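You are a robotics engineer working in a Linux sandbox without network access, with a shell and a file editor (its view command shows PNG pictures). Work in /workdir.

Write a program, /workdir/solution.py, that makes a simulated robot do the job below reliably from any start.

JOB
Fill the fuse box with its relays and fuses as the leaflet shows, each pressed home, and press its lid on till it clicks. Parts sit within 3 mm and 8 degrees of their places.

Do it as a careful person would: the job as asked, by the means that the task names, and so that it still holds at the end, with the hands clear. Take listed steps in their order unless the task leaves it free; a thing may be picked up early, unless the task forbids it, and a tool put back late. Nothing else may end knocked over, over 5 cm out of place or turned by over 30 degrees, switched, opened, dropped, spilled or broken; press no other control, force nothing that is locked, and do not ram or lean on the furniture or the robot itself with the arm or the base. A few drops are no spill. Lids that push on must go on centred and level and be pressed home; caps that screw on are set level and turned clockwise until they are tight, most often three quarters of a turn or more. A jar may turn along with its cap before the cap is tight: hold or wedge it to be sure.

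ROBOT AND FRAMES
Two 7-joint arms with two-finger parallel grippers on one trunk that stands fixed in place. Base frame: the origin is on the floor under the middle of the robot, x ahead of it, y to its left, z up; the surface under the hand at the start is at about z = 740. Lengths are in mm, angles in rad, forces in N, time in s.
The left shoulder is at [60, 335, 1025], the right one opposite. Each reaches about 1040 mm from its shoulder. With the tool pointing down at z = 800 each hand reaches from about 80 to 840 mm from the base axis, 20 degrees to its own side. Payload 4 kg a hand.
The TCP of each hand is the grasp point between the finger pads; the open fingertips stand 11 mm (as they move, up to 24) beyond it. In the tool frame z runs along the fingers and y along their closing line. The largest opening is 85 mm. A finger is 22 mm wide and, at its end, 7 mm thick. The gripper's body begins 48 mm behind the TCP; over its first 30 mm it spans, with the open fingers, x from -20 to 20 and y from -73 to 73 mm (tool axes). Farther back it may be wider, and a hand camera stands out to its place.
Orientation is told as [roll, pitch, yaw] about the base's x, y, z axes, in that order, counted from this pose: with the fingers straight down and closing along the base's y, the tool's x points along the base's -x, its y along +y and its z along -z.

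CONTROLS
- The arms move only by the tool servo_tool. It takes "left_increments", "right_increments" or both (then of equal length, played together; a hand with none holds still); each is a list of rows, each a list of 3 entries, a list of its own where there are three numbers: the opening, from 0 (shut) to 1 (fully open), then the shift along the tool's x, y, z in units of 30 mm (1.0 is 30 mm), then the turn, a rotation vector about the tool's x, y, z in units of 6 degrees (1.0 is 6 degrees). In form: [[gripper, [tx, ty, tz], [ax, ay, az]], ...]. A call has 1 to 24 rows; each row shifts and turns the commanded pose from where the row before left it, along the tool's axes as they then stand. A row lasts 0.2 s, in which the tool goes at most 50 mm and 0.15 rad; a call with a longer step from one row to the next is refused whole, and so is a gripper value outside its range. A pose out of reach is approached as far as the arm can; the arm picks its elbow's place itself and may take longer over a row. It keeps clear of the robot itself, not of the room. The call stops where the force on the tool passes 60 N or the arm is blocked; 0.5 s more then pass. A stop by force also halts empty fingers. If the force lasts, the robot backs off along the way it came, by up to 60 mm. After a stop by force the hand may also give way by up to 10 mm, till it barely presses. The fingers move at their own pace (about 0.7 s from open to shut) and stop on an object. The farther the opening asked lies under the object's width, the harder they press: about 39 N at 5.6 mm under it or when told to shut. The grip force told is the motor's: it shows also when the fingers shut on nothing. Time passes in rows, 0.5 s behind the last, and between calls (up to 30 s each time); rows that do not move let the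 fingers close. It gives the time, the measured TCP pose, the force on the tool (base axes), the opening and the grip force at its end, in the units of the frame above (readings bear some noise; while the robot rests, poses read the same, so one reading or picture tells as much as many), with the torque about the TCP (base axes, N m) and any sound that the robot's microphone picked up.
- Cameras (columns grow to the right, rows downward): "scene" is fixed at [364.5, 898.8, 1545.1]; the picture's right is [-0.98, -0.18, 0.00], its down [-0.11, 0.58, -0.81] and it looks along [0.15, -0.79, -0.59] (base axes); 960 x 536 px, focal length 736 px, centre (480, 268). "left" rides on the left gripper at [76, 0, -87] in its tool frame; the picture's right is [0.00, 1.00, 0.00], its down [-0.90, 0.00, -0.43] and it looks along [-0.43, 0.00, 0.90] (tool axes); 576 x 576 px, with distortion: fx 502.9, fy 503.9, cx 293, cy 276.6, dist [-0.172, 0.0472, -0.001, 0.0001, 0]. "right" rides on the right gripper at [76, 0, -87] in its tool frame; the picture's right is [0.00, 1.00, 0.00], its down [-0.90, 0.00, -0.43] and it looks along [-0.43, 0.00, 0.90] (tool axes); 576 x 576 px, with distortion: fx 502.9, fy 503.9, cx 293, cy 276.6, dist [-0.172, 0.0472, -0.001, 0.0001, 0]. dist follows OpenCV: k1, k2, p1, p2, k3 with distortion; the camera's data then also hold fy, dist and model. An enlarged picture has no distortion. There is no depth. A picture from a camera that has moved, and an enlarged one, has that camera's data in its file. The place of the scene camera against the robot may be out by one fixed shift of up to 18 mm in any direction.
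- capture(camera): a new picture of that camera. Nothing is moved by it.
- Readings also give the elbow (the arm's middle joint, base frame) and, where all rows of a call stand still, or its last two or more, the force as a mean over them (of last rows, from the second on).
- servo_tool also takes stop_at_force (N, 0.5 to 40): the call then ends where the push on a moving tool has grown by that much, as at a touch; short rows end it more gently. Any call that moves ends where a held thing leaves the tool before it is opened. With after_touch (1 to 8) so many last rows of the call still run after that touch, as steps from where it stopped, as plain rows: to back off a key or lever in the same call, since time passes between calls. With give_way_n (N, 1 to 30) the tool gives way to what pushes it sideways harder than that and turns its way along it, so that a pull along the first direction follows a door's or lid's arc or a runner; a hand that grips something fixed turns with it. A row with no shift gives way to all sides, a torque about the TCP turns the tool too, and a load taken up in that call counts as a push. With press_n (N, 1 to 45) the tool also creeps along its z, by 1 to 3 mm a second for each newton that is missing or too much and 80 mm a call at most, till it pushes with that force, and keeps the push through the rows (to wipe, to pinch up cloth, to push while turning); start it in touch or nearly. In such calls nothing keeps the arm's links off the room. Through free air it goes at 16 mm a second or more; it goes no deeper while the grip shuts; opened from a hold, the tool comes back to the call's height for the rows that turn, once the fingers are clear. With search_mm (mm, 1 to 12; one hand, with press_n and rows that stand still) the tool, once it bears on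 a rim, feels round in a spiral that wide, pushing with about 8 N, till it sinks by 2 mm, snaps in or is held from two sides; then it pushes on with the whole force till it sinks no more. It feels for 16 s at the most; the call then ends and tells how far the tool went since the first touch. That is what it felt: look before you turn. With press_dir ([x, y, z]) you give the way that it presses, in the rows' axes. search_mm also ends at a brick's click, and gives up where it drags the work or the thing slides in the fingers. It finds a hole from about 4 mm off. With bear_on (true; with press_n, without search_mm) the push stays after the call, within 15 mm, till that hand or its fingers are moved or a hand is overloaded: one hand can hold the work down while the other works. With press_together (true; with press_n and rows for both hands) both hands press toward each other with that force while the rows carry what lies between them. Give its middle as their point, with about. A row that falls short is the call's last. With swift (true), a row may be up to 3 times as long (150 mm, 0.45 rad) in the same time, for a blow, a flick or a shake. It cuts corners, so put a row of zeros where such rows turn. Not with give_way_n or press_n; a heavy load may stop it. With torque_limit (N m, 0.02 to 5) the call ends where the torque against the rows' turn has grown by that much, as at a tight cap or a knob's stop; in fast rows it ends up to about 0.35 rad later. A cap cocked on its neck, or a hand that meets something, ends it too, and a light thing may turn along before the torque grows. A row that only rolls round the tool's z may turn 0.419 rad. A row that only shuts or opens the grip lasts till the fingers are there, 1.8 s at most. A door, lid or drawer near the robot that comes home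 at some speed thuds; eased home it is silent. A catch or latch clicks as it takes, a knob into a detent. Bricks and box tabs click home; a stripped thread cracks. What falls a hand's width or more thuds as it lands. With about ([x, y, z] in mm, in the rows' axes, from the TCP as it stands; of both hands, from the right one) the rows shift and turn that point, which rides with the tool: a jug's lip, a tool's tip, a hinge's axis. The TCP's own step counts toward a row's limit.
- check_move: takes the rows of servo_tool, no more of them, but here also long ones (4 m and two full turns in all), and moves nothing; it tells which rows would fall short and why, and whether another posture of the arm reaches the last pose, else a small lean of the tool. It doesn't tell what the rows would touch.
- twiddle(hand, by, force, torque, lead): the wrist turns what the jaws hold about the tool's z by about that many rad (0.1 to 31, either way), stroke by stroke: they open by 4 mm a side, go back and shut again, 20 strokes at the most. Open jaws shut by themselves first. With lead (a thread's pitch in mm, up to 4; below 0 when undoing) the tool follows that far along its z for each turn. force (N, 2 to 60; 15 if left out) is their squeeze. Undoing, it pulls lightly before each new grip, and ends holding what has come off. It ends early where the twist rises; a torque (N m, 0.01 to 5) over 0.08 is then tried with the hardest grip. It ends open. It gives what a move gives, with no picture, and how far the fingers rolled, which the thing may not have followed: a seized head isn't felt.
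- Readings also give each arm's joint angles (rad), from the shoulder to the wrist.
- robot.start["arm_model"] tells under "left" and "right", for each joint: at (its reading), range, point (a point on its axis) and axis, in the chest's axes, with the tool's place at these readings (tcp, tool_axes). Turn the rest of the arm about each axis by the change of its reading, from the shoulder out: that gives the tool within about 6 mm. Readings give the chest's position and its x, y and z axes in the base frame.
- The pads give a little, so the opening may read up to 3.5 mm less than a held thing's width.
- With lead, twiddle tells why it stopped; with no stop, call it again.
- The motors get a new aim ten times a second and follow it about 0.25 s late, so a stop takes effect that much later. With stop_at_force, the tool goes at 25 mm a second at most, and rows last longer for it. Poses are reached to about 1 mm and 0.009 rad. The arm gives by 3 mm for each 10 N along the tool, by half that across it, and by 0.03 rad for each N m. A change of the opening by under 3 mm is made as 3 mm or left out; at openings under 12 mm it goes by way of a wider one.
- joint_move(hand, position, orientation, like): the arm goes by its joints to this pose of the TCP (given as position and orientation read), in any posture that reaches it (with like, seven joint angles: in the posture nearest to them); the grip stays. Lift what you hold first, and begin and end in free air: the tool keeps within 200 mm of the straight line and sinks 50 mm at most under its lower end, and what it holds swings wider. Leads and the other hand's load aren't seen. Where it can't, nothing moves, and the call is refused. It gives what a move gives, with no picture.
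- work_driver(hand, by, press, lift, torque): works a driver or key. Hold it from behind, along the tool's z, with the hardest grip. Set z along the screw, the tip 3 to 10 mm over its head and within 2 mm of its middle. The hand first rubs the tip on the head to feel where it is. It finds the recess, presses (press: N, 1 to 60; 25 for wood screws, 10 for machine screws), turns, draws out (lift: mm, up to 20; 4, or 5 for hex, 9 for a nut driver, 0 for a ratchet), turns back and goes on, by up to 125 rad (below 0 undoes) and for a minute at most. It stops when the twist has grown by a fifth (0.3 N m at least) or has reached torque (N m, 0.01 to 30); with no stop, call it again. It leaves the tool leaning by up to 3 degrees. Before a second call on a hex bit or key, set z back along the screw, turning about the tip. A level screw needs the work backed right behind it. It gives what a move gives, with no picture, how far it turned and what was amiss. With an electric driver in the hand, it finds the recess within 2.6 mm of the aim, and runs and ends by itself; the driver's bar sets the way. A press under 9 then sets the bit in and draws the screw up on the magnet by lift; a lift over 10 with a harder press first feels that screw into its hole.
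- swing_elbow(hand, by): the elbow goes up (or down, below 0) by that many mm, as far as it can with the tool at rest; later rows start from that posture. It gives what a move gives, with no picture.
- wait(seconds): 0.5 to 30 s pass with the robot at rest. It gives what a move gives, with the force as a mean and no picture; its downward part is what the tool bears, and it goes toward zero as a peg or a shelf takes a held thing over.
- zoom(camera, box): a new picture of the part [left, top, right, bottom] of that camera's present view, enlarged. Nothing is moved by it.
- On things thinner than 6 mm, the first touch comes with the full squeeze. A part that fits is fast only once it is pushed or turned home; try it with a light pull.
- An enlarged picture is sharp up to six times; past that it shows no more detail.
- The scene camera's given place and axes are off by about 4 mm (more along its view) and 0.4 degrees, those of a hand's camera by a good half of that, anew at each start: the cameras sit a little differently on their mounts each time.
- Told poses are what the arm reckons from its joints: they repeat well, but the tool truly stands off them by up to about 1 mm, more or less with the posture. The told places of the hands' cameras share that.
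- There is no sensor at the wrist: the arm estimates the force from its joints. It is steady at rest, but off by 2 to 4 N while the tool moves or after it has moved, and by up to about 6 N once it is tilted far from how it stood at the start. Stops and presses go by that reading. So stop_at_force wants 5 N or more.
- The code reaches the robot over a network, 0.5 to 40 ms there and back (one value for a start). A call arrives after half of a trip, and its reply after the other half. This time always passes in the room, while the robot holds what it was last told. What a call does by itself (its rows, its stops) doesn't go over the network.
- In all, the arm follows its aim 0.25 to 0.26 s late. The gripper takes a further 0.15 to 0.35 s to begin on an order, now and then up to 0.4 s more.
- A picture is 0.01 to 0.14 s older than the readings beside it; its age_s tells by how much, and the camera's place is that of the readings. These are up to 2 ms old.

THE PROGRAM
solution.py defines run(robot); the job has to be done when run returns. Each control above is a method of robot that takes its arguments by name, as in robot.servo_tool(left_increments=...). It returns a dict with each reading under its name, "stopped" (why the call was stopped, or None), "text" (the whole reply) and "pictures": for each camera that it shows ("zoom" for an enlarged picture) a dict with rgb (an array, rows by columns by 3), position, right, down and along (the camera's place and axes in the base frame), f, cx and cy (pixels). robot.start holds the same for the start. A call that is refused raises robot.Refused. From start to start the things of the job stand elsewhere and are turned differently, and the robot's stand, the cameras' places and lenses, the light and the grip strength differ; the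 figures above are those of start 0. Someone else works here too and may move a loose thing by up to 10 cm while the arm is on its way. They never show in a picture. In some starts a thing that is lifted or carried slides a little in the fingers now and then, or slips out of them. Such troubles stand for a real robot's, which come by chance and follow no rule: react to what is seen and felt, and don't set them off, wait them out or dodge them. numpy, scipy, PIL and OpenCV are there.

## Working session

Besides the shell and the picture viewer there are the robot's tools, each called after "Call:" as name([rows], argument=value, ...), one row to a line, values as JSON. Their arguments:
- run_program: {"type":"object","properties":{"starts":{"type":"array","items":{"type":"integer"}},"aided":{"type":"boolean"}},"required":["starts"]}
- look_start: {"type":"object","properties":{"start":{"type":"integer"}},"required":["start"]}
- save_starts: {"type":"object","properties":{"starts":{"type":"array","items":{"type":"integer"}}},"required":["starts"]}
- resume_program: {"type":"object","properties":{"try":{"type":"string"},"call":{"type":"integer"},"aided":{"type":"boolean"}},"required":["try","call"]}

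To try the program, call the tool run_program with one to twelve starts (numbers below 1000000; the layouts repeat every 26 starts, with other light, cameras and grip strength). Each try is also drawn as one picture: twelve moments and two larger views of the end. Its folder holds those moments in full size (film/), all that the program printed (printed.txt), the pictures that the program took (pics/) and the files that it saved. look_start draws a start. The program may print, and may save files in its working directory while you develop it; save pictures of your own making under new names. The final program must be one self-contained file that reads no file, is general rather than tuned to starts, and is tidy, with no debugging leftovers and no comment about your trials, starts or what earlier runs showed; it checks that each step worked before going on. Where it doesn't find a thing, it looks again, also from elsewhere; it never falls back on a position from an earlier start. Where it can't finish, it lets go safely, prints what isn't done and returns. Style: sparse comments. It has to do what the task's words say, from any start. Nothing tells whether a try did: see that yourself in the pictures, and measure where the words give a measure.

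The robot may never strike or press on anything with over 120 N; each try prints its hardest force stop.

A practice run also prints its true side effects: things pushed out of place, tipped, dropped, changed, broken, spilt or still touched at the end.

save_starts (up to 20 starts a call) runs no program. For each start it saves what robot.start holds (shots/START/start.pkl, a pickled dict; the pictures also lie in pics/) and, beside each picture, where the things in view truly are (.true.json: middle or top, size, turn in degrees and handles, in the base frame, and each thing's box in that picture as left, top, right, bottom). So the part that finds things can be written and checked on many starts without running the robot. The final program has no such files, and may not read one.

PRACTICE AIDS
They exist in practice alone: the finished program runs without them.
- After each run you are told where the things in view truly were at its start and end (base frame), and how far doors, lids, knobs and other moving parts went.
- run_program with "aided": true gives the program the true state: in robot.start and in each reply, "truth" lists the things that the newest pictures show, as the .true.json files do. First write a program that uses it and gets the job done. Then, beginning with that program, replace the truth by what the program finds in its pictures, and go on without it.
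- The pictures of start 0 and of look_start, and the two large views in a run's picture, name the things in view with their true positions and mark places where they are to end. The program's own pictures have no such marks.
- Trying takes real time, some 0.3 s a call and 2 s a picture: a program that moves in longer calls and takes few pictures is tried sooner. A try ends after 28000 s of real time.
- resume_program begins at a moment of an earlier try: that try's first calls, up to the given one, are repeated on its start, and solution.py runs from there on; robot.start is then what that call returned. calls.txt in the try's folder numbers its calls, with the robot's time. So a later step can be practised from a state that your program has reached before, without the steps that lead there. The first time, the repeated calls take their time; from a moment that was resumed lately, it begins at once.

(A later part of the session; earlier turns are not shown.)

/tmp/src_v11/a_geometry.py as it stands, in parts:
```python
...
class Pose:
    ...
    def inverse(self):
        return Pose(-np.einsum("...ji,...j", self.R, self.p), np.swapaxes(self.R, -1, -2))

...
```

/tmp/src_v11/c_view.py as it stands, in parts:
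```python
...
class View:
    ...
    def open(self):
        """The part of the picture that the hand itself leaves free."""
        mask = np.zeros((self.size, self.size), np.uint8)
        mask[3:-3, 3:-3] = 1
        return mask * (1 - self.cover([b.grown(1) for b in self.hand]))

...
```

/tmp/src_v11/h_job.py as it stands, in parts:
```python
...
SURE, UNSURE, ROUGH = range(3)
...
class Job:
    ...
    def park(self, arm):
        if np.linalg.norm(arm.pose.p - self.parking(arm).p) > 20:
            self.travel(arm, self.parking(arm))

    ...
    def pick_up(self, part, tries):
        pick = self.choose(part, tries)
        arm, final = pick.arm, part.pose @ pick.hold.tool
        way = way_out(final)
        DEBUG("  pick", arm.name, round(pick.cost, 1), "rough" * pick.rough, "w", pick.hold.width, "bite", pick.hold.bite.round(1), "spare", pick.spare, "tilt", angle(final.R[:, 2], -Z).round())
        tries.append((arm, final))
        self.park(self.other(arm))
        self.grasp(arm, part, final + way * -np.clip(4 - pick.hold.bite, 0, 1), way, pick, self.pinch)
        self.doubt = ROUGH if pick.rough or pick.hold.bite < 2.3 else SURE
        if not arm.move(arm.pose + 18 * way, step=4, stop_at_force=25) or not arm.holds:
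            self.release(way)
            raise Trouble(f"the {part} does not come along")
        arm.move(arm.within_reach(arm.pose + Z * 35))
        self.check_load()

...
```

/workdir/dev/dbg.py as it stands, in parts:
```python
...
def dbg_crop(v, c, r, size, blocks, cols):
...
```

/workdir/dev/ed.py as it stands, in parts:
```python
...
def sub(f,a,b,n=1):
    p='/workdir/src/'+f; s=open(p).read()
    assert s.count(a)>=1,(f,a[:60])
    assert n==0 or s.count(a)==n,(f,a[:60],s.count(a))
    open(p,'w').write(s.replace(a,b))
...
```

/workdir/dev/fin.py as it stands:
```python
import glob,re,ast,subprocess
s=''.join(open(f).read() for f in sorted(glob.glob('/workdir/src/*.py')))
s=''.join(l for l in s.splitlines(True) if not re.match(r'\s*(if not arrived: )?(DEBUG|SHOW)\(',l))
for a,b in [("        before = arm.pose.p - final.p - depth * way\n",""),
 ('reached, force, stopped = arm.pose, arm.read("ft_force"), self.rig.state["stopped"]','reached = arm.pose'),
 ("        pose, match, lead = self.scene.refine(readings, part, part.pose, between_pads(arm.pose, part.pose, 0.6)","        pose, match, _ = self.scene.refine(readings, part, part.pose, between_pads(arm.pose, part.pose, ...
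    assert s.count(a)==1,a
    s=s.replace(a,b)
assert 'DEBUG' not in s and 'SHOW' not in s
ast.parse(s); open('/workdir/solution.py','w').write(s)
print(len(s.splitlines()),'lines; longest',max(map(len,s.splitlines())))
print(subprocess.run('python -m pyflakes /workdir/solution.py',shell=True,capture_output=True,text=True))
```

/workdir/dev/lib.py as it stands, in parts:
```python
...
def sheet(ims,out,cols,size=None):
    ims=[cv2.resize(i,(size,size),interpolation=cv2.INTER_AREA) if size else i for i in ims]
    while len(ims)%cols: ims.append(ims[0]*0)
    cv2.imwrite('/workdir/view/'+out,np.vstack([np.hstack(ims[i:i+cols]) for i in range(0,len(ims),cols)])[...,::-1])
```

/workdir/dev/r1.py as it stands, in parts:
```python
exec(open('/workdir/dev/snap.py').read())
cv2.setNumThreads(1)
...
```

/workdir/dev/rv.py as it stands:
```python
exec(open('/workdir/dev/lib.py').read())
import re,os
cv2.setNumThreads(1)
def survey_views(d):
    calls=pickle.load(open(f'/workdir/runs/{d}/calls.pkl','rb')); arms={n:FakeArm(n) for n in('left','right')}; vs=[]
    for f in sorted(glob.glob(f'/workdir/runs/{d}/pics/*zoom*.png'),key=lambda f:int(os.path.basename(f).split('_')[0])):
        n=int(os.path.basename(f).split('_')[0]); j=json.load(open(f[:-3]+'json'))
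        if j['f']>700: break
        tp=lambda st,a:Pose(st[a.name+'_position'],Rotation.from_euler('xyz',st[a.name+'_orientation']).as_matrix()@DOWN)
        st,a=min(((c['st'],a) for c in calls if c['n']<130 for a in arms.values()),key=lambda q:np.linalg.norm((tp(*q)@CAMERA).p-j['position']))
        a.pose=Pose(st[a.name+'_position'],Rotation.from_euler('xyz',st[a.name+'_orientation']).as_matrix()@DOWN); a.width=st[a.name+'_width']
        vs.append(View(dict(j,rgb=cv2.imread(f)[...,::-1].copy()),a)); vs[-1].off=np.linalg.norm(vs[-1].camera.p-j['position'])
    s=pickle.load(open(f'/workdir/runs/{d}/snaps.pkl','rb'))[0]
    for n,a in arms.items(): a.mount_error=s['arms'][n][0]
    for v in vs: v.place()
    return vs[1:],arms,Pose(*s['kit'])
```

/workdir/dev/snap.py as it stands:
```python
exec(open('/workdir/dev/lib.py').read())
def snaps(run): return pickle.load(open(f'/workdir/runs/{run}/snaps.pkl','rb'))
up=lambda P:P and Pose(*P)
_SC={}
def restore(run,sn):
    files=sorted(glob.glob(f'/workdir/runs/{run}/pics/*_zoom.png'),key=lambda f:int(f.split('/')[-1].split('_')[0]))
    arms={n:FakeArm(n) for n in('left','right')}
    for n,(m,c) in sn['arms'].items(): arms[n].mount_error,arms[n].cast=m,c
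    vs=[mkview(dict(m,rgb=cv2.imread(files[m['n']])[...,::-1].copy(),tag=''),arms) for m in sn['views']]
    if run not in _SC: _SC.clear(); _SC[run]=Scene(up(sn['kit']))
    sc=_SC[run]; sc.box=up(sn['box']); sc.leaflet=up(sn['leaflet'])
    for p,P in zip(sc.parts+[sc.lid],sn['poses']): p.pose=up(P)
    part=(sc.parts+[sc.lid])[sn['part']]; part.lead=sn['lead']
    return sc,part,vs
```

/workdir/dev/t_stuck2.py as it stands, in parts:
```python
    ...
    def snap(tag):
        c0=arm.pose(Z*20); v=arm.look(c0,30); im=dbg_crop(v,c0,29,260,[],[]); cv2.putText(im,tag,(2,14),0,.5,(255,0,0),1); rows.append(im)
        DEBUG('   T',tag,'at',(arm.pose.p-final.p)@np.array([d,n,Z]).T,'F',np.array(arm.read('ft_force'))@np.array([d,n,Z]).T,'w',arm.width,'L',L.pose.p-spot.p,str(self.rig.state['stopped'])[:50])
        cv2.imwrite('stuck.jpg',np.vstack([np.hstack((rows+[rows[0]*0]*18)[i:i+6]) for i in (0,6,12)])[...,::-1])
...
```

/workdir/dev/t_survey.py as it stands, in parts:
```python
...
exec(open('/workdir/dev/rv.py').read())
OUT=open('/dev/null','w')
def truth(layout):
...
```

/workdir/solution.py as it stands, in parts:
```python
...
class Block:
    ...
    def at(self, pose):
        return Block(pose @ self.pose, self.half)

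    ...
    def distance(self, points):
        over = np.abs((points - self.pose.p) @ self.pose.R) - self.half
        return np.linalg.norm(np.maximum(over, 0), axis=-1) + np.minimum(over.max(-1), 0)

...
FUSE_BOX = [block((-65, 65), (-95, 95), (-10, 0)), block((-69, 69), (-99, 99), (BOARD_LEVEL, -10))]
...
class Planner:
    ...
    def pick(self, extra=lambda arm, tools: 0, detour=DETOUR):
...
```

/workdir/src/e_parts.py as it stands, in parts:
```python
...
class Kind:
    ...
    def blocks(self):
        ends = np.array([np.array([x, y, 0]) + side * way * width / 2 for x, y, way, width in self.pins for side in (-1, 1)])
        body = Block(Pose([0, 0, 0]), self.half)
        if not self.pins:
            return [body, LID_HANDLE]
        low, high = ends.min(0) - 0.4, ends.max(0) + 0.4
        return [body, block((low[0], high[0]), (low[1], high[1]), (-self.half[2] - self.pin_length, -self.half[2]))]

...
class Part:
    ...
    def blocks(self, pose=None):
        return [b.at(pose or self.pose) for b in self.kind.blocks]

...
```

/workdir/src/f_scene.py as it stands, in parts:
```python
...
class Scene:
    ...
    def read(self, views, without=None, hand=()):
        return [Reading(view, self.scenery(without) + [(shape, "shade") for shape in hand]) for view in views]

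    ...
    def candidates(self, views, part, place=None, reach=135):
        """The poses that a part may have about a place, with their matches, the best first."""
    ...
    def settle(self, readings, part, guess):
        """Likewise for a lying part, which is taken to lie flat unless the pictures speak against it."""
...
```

View /tmp/m.png

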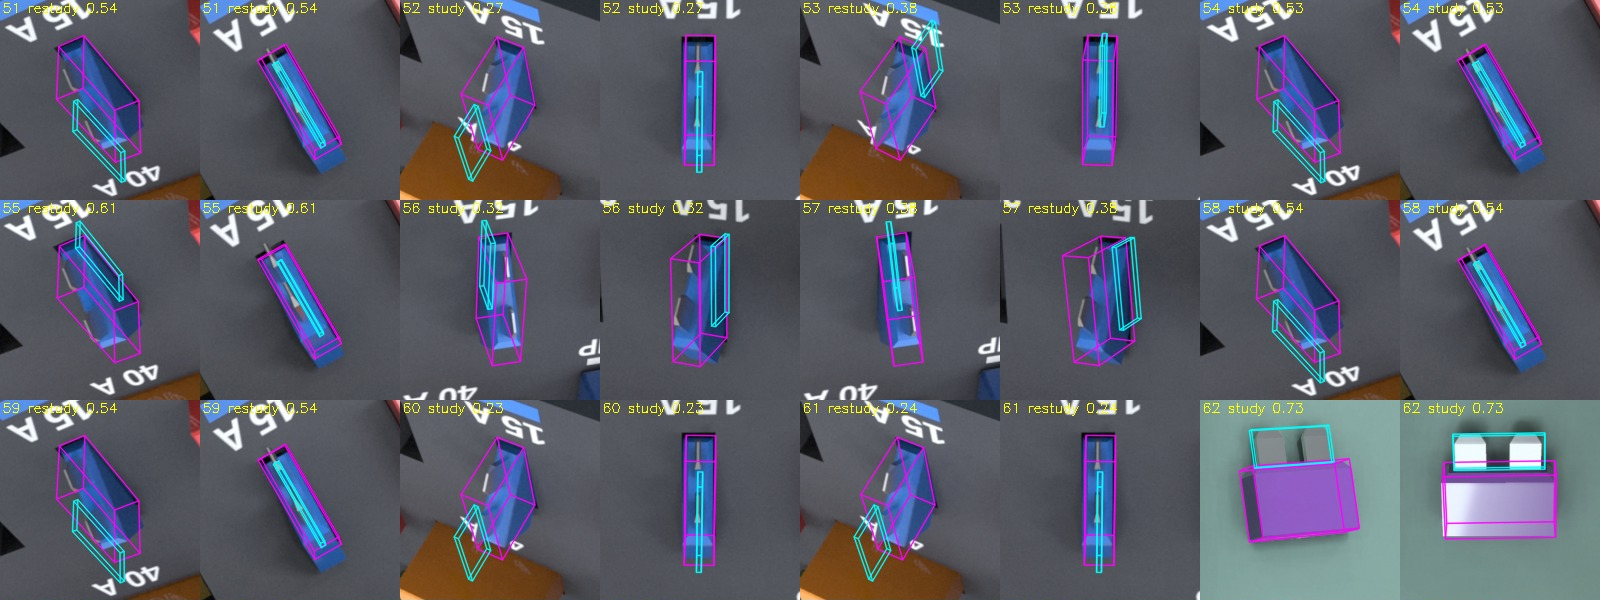

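```bash
cd /workdir; cat > /tmp/lv3.py <<'E'
exec(open('/workdir/dev/snap.py').read())
OUT=open('/dev/null','w')
ims=[]
for run,ks in (('042_start96',(46,48,50,52,54,56,60,85,87,89)),('056_start214',(0,2,3,6)),('043_start124',(31,32)),('045_start144',(26,)),('050_start148',(30,))):
  S=snaps(run)
  for k in ks:
    sn=S[k]; sc,part,vs=restore(run,sn); guess=up(sn['guess']); part.pose=guess
    rd=sc.read(vs,part)
    pose,match,lead=sc.settle(rd,part,guess); m0=match
    if match<0.55:
        part.lead=0
        for other,_ in sc.candidates(vs,part,guess.p,30)[:1]:
            pose,match,lead=max((pose,match,lead),sc.settle(rd,part,other),key=lambda f:f[1])
    print(run,k,round(m0,2),round(match,2),sc.kit.inverse()(pose.p).round(1),pose.R[:,2].round(2),flush=True)
    for r in rd:
        im=dbg_crop(r.view,pose.p,part.kind.radius*1.15+part.kind.pin_length*.6,200,part.blocks(pose),[(255,0,255),(0,255,255)]); cv2.putText(im,f"{run[:3]} {k} {match:.2f}",(2,12),0,.45,(255,255,0),1); ims.append(im)
sheet(ims,'m.png',8)
E
python /tmp/lv3.py
```

```text
042_start96 46 0.96 0.96 [-37.3  50.    5.7] [-0.13  0.02  0.99]
042_start96 48 0.38 0.65 [-35.7  49.5   1.2] [-0.61  0.07  0.79]
042_start96 50 0.64 0.64 [-37.2  50.1   5.6] [-0.02  0.02  1.  ]
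042_start96 52 0.39 0.4 [-38.4  49.6  -3.5] [-0.  0. -1.]
042_start96 54 0.66 0.66 [-37.5  50.    5.3] [-0.01  0.01  1.  ]
042_start96 56 0.46 0.66 [-35.5  49.6   0.8] [ 0.64 -0.01 -0.77]
042_start96 60 0.35 0.57 [-35.9  49.3   0.5] [-0.64  0.08  0.77]
042_start96 85 0.61 0.61 [-35.6  49.7   5.6] [0.02 0.01 1.  ]
042_start96 87 0.6 0.6 [-36.6  49.5   6.9] [-0.01  0.02 -1.  ]
042_start96 89 0.26 0.26 [-37.6  49.5  -3.2] [-0.  0. -1.]
056_start214 0 0.58 0.58 [-41.4 -24.5   6.5] [-0.24 -0.06  0.97]
056_start214 2 0.71 0.71 [-42.3 -25.    0. ] [-1.    0.02 -0.  ]
056_start214 3 0.71 0.71 [-43.  -24.9   0.1] [-1.    0.02 -0.  ]
056_start214 6 0.56 0.56 [-24.7 -21.7   2.5] [-1.    0.08 -0.  ]
043_start124 31 0.94 0.94 [-38.8   0.8   4.8] [0.08 0.09 0.99]
043_start124 32 0.73 0.73 [-39.1   0.8   5. ] [0.11 0.06 0.99]
045_start144 26 0.83 0.83 [-39.2  49.9   5. ] [0.11 0.05 0.99]
050_start148 30 0.85 0.85 [ 1.3 41.5 10. ] [-0.04  0.01  1.  ]
```

View /workdir/view/m.png

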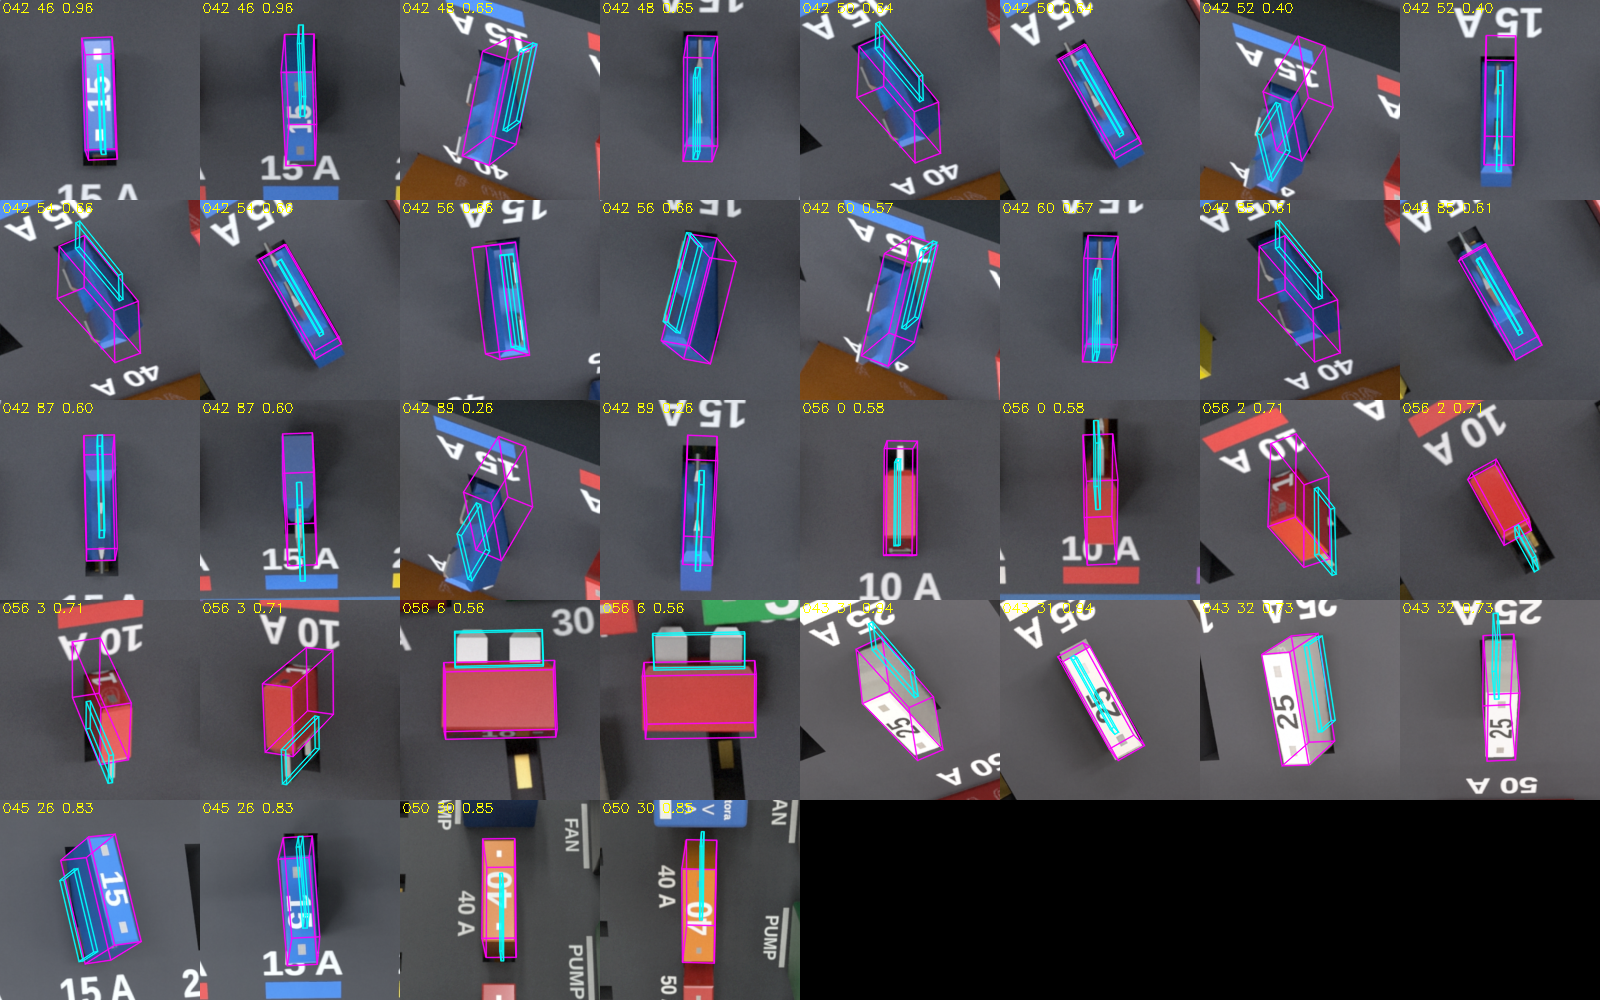

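```bash
cd /workdir; python - <<'E'
exec(open('/workdir/dev/ed.py').read())
sub('h_job.py','''        tries.append((arm, final))
        self.park(self.other(arm))
''','''        tries.append((arm, final))
        half_hidden = part.match < 0.75 and FUSE_BOX[0].at(self.scene.box).distance(part.pose.p) < 8
        self.park(self.other(arm))
''')
sub('h_job.py','''ROUGH if pick.rough or pick.hold.bite < 2.3 else SURE''','''ROUGH if pick.rough or pick.hold.bite < 2.3 or half_hidden else SURE''')
E
cat src/*.py /tmp/model214.py dev/dbg.py dev/main.py /tmp/h1.py > solution.py
```

```text
(no output)
```

Call:
resume_program(try="051_start214", call=728)

```text
start 214: the program ran to its end; ended at 1840 s after 183 calls; force stops 0; side effects: none; picture: runs/057_start214/film.png
truly, at the start (base frame, mm): black cube relay middle [798.0, 80.0, 754.0], turned -148.0 degrees; green cube relay middle [792.0, 137.0, 754.0], turned -152.0 degrees; black cube relay middle [794.0, -86.0, 754.0], turned 37.0 degrees; grey cube relay middle [713.0, 128.0, 772.0], turned -90.0 degrees; blue slim relay middle [759.0, -164.0, 756.0], turned -4.0 degrees; brown slim relay middle [795.0, -27.0, 748.0], turned 39.0 degrees; large orange fuse middle [621.0, 222.0, 747.0], turned -179.0 degrees; large red fuse middle [689.0, 234.0, 744.0], turned -126.0 degrees; large green fuse middle [399.0, 123.0, 744.0], turned -11.0 degrees; small red fuse middle [535.0, 30.0, 753.0], turned 112.0 degrees; small blue fuse middle [526.0, 80.0, 743.0], turned -133.0 degrees; small yellow fuse middle [548.0, 50.0, 751.0], turned 24.0 degrees; small white fuse middle [504.0, 92.0, 743.0], turned 126.0 degrees; small red fuse middle [560.0, 130.0, 751.0], turned 143.0 degrees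; small purple fuse middle [567.0, 222.0, 746.0], turned 60.0 degrees; small blue fuse middle [535.0, -32.0, 743.0], turned -82.0 degrees
truly, at the end (base frame, mm): black cube relay middle [692.0, -162.0, 791.0], turned -90.0 degrees; green cube relay middle [693.0, -118.0, 792.0], turned -91.0 degrees; black cube relay middle [693.0, -74.0, 791.0], turned -90.0 degrees; grey cube relay middle [692.0, -206.0, 791.0], turned -90.0 degrees; blue slim relay middle [650.0, -64.0, 791.0], turned -90.0 degrees; brown slim relay middle [650.0, -216.0, 791.0], turned -90.0 degrees; large orange fuse middle [650.0, -99.0, 784.0], turned -90.0 degrees; large red fuse middle [650.0, -139.0, 784.0], turned 90.0 degrees; large green fuse middle [650.0, -180.0, 784.0], turned -90.0 degrees; small red fuse middle [611.0, -165.0, 784.0], turned 90.0 degrees; small blue fuse middle [526.0, 80.0, 743.0], turned -133.0 degrees; small yellow fuse middle [548.0, 51.0, 751.0], turned 24.0 degrees; small white fuse middle [611.0, -140.0, 784.0], turned 90.0 degrees; small red fuse middle [561.0, 130.0, 751.0], turned 143.0 degrees; small purple fuse middle [567.0, 223.0, 746.0], turned 60.0 degrees; small blue fuse middle [535.0, -32.0, 743.0], turned -82.0 degrees
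the red small fuse does not click
True
```

```bash
cd /workdir; d=$(ls -d runs/* | tail -1); echo $d; grep -v "free" $d/debug.txt | cut -c1-200 | head -60; cat dev/t_survey.py
```

```text
runs/057_start214
calibration [ 649.7  -139.9   784.09] [-0.04  0.01  0.5 ] [('l', array([-0.31,  2.36,  5.65, -2.25, -1.15,  3.26])), ('r', array([ 0.68, -0.15,  0.91,  2.34, -2.82,  0.12]))] [0.21 0.6  0.32 0.12 0.26
[ 649.7  -139.9   784.09]
   press from -0.0 right False False
   pressed 0.4 [0.1, 0.2, 5.1] [ 3.98 -0.28] False
   #0 study shift [-3.42 -0.01 -0.02] turn [ 2.44 -7.08  0.1 ] flip 179 match 0.54 lead 0.088
    candidates [([608.0, -165.0, 791.0], 0.46), ([596.0, -165.0, 791.0], 0.03), (None, 0.0), (None, 0.0), (None, 0.0)]
   #1 restudy shift [-3.57 -0.01 -0.18] turn [  3.19 -10.25   0.5 ] flip 0 match 0.57 lead 0.007
  pick right 1.1  w 5.1 bite 6.8 spare 5.5 tilt 11.0
   grasp off [ 0.08 -0.39 -0.17] [ 0.6  -0.    0.34] [ 0.71 -0.01  0.26] F [0.6, -2.0, 1.1] [0.6, -1.9, 1.3] width 5.3 of 5.1 asked 0 grip 37.3 False
  put down [416.55  38.57 776.2 ] 126.0
   #2 study shift [ 2.36  0.91 -3.86] turn [-3.99 10.41  3.29] flip 0 match 0.15 lead 0.034
    candidates [([420.0, 40.0, 750.0], 0.55), (None, 0.0), (None, 0.0), (None, 0.0), ([421.0, 19.0, 801.0], -0.32)]
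   #3 restudy shift [-1.05  0.76 -6.82] turn [ -0.76 -79.47  -0.96] flip 0 match 0.45 lead 0.014
  TROUBLE the red small fuse is no longer where it was 1630.0 
    candidates [([421.0, 40.0, 750.0], 0.59), ([561.0, 127.0, 755.0], 0.32), ([552.0, -93.0, 741.0], -0.43), ([552.0, -87.0, 743.0], -0.55), ([552.0, -90.0, 743.0], -0.56)]
   #4 study shift [-0.36  0.36 -0.08] turn [-0.25 -0.28  3.51] flip 179 match 0.67 lead 0.024
   #5 study shift [-0.02 -0.32  0.12] turn [-0.    0.   -3.99] flip 179 match 0.62 lead 0.042
  pick left 2.8  w 5.1 bite 6.2 spare 5.5 tilt 15.0
   grasp off [ 0.57 -0.39 -0.29] [-0.21 -0.37 -0.08] [-0.33 -0.37 -0.15] F [-1.1, -1.3, 0.5] [-1.2, -1.3, 0.6] width 5.3 of 5.1 asked 0 grip 37.7 False
  costs [   6.  2013.6    2.3] doubt 0
   #6 held shift [ 0.38 -0.45  0.48] turn [ 0.23  4.99 -1.29] flip 179 match 0.88 lead 0.039
  hand over to right 2.4 w 5.1 bite 5.1 giver bite 6.1
   grasp off [-0.33 -0.16  0.05] [ 0.04 -0.13  0.4 ] [ 0.15 -0.12  0.24] F [-4.0, -2.5, -1.1] [-4.1, -2.2, -1.3] width 5.3 of 5.1 asked 0 grip 37.1 False
  costs [6.  1.1 3.7] doubt 0
    heard thud 1723.0
   travel stopped right stopped in row 6 (right hand): the held thing left the tool; the commanded pose is now the measured one [ 605.26 -164.93  857.41] [437.6 -39.2 869.5] [517.55  47.5   48.77  -2.
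  TROUBLE the red small fuse has slipped out of the fingers 1723.0 
    candidates [([460.0, -135.0, 742.0], 0.73), ([556.0, 122.0, 758.0], 0.13), ([552.0, -151.0, 743.0], -0.56), ([552.0, -150.0, 743.0], -0.56), ([552.0, -157.0, 743.0], -0.56)]
   #7 study shift [-0.4   0.33  0.19] turn [0.67 0.42 0.75] flip 180 match 0.78 lead 0.100
   #8 study shift [ 0.87 -0.29  0.39] turn [ 0.    0.   -1.27] flip 0 match 0.69 lead 0.100
  pick left 3.4  w 19.1 bite 3.1 spare 5.5 tilt 0.0
   grasp off [-0.15 -0.2   0.36] [0.2  0.41 0.06] [ 0.12  0.48 -0.74] F [0.5, -1.0, 0.7] [-0.5, 0.2, 1.5] width 19.2 of 19.1 asked 17.0 grip 18.4 False
  costs [   6.  1019.3    2.3] doubt 0
   #9 held shift [-0.13 -0.38  0.78] turn [-0.3  -2.68  0.04] flip 180 match 0.92 lead 0.086
  hand over to right 2.3 w 5.1 bite 4.7 giver bite 3.1
   grasp off [-0.65  0.05  0.65] [0.55 0.24 0.23] [0.58 0.28 0.31] F [-2.0, -1.8, 1.6] [-2.0, -2.0, 1.9] width 5.3 of 5.1 asked 0 grip 37.3 False
  costs [6.  0.9 4.1] doubt 0
   box [-0.35 -0.32  0.24] [ 0.04 -0.21 -3.28] 0.64
   over [  0.2    0.21 -14.04] [-5.02 -5.63 -0.24] tilt 0.0 bite 5.0 grip 36.9
   touch 4.6 of 9.4 [-1.3, -0.9, 8.7] False
   search -1.4 [0.1, -0.9, 1.9] [-0.77  1.31  0.  ] : it sank and bears again, or is held fro True 1837.2
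END 1840.1 cpu 23.495855408 rss 226
import sys
exec(open('/workdir/dev/rv.py').read())
OUT=open('/dev/null','w')
def truth(layout):
    things={}
    for f in glob.glob(f'/workdir/shots/{layout}/pics/*.true.json'):
        for t in json.load(open(f))['things']:
            things[(t['name'],tuple(t['centre']))]=t
    return list(things.values())
for d in sys.argv[1:]:
    try: vs,arms,kit=survey_views(d)
    except Exception as e: print(d,'ERR',e); continue
    sc=Scene(kit); t=time.process_time(); sc.explore(vs)
    T=truth(int(d.split('start')[1])%26); bad=[]; ms=[]
    for p in sc.parts:
        words=set(str(p).replace('dark ','').split())
        same=[np.array(t['centre']) for t in T if words<=set(t['name'].split())]
        if not p.pose: bad.append((str(p),None)); continue
        c=p.pose(-Z*p.kind.pin_length/2); dist=min([np.linalg.norm(c-s) for s in same],default=999); ms.append(p.match)
        if dist>7: bad.append((str(p),p.pose.p.round().tolist(),round(float(p.match),2),round(dist)))
    print(d,round(time.process_time()-t),'mean',np.round(np.mean(ms),3),'blue',[round(float(p.match),2) for p in sc.parts if p.colour=='blue'],bad,flush=True); del vs,sc
```

```bash
cd /workdir; ls -d runs/050_start* | sed 's,runs/,,' | xargs -n 6 -P 2 timeout 500 python dev/t_survey.py 2>&1 | cut -c1-250; python dev/fin.py; python dev/unused.py; diff /tmp/final_v1.py solution.py; cp solution.py /tmp/final_v2.py
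```

```text
050_start143 38 mean 0.653 blue [0.66, 0.68, 0.36] []
050_start151 39 mean 0.653 blue [0.54, 0.69, 0.5] []
050_start152 32 mean 0.621 blue [0.62, 0.51, 0.51] []
050_start145 53 mean 0.45 blue [0.45, 0.43, 0.37] []
050_start153 34 mean 0.621 blue [0.48, 0.58, 0.41] []
050_start147 43 mean 0.583 blue [0.63, 0.55, 0.45] []
050_start154 39 mean 0.632 blue [0.48, 0.58, 0.55] []
050_start148 32 mean 0.65 blue [0.44, 0.68, 0.58] []
050_start155 35 mean 0.632 blue [0.63, 0.6, 0.42] []
050_start149 49 mean 0.573 blue [0.5, 0.23, 0.0] [('blue small fuse', None)]
050_start156 42 mean 0.543 blue [0.52, 0.48, 0.3] []
050_start150 29 mean 0.62 blue [0.66, 0.63, 0.48] []
2061 lines; longest 133
CompletedProcess(args='python -m pyflakes /workdir/solution.py', returncode=1, stdout='', stderr='
python3.13: No module named pyflakes\n')
unused def run
unused global UNSURE
undefined set()
527a528
> FUSE_SOCKETS = [(-38.8, y, 20, 6, -9.5) for y in range(-75, 76, 25)] + [(0.2, y, 10, 30, -17.5) for y in (-40, 0, 40)]
782,784c783,786
<                  for paint in ("table", "board", "holder")}
<         levels = np.concatenate([pixels.sum(-1) / sum(PAINTS[paint][0]) for paint, pixels in plain.items()])
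<         self.level = float(np.percentile(levels, 60) if len(levels) > 1500 else 1.1 * np.mean(rgb))
---
>                  for paint in ("black", "table", "board", "holder")}
>         dark, *light = (pixels.sum(-1) / sum(PAINTS[paint][0]) for paint, pixels in plain.items())
>         levels = next((levels for levels in (np.concatenate(light), 0.85 * dark) if len(levels) > 1500), [1.1 * np.mean(rgb)])
>         self.level = float(np.percentile(levels, 60))
1004c1006
<                   + [slab(*pocket, HOLDER_LEVEL - 9.5) for pocket in SMALL_POCKETS])
---
>                   + [slab(*pocket, HOLDER_LEVEL - 9.5) for pocket in SMALL_POCKETS] + [slab(*socket) for socket in FUSE_SOCKETS])
1753a1756
>         half_hidden = part.match < 0.75 and FUSE_BOX[0].at(self.scene.box).distance(part.pose.p) < 8
1756c1759
<         self.doubt = ROUGH if pick.rough or pick.hold.bite < 2.3 else SURE
---
>         self.doubt = ROUGH if pick.rough or pick.hold.bite < 2.3 or half_hidden else SURE
```

```bash
cd /workdir; grep "^found" runs/050_start149/debug.txt | grep -o "('blue small fuse'[^)]*)"; cmp solution.py /tmp/final_v2.py && echo tidy
```

```text
('blue small fuse', [492.0, 157.0, 748.0], 0.23)
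('blue small fuse', None, 0.0)
tidy
```

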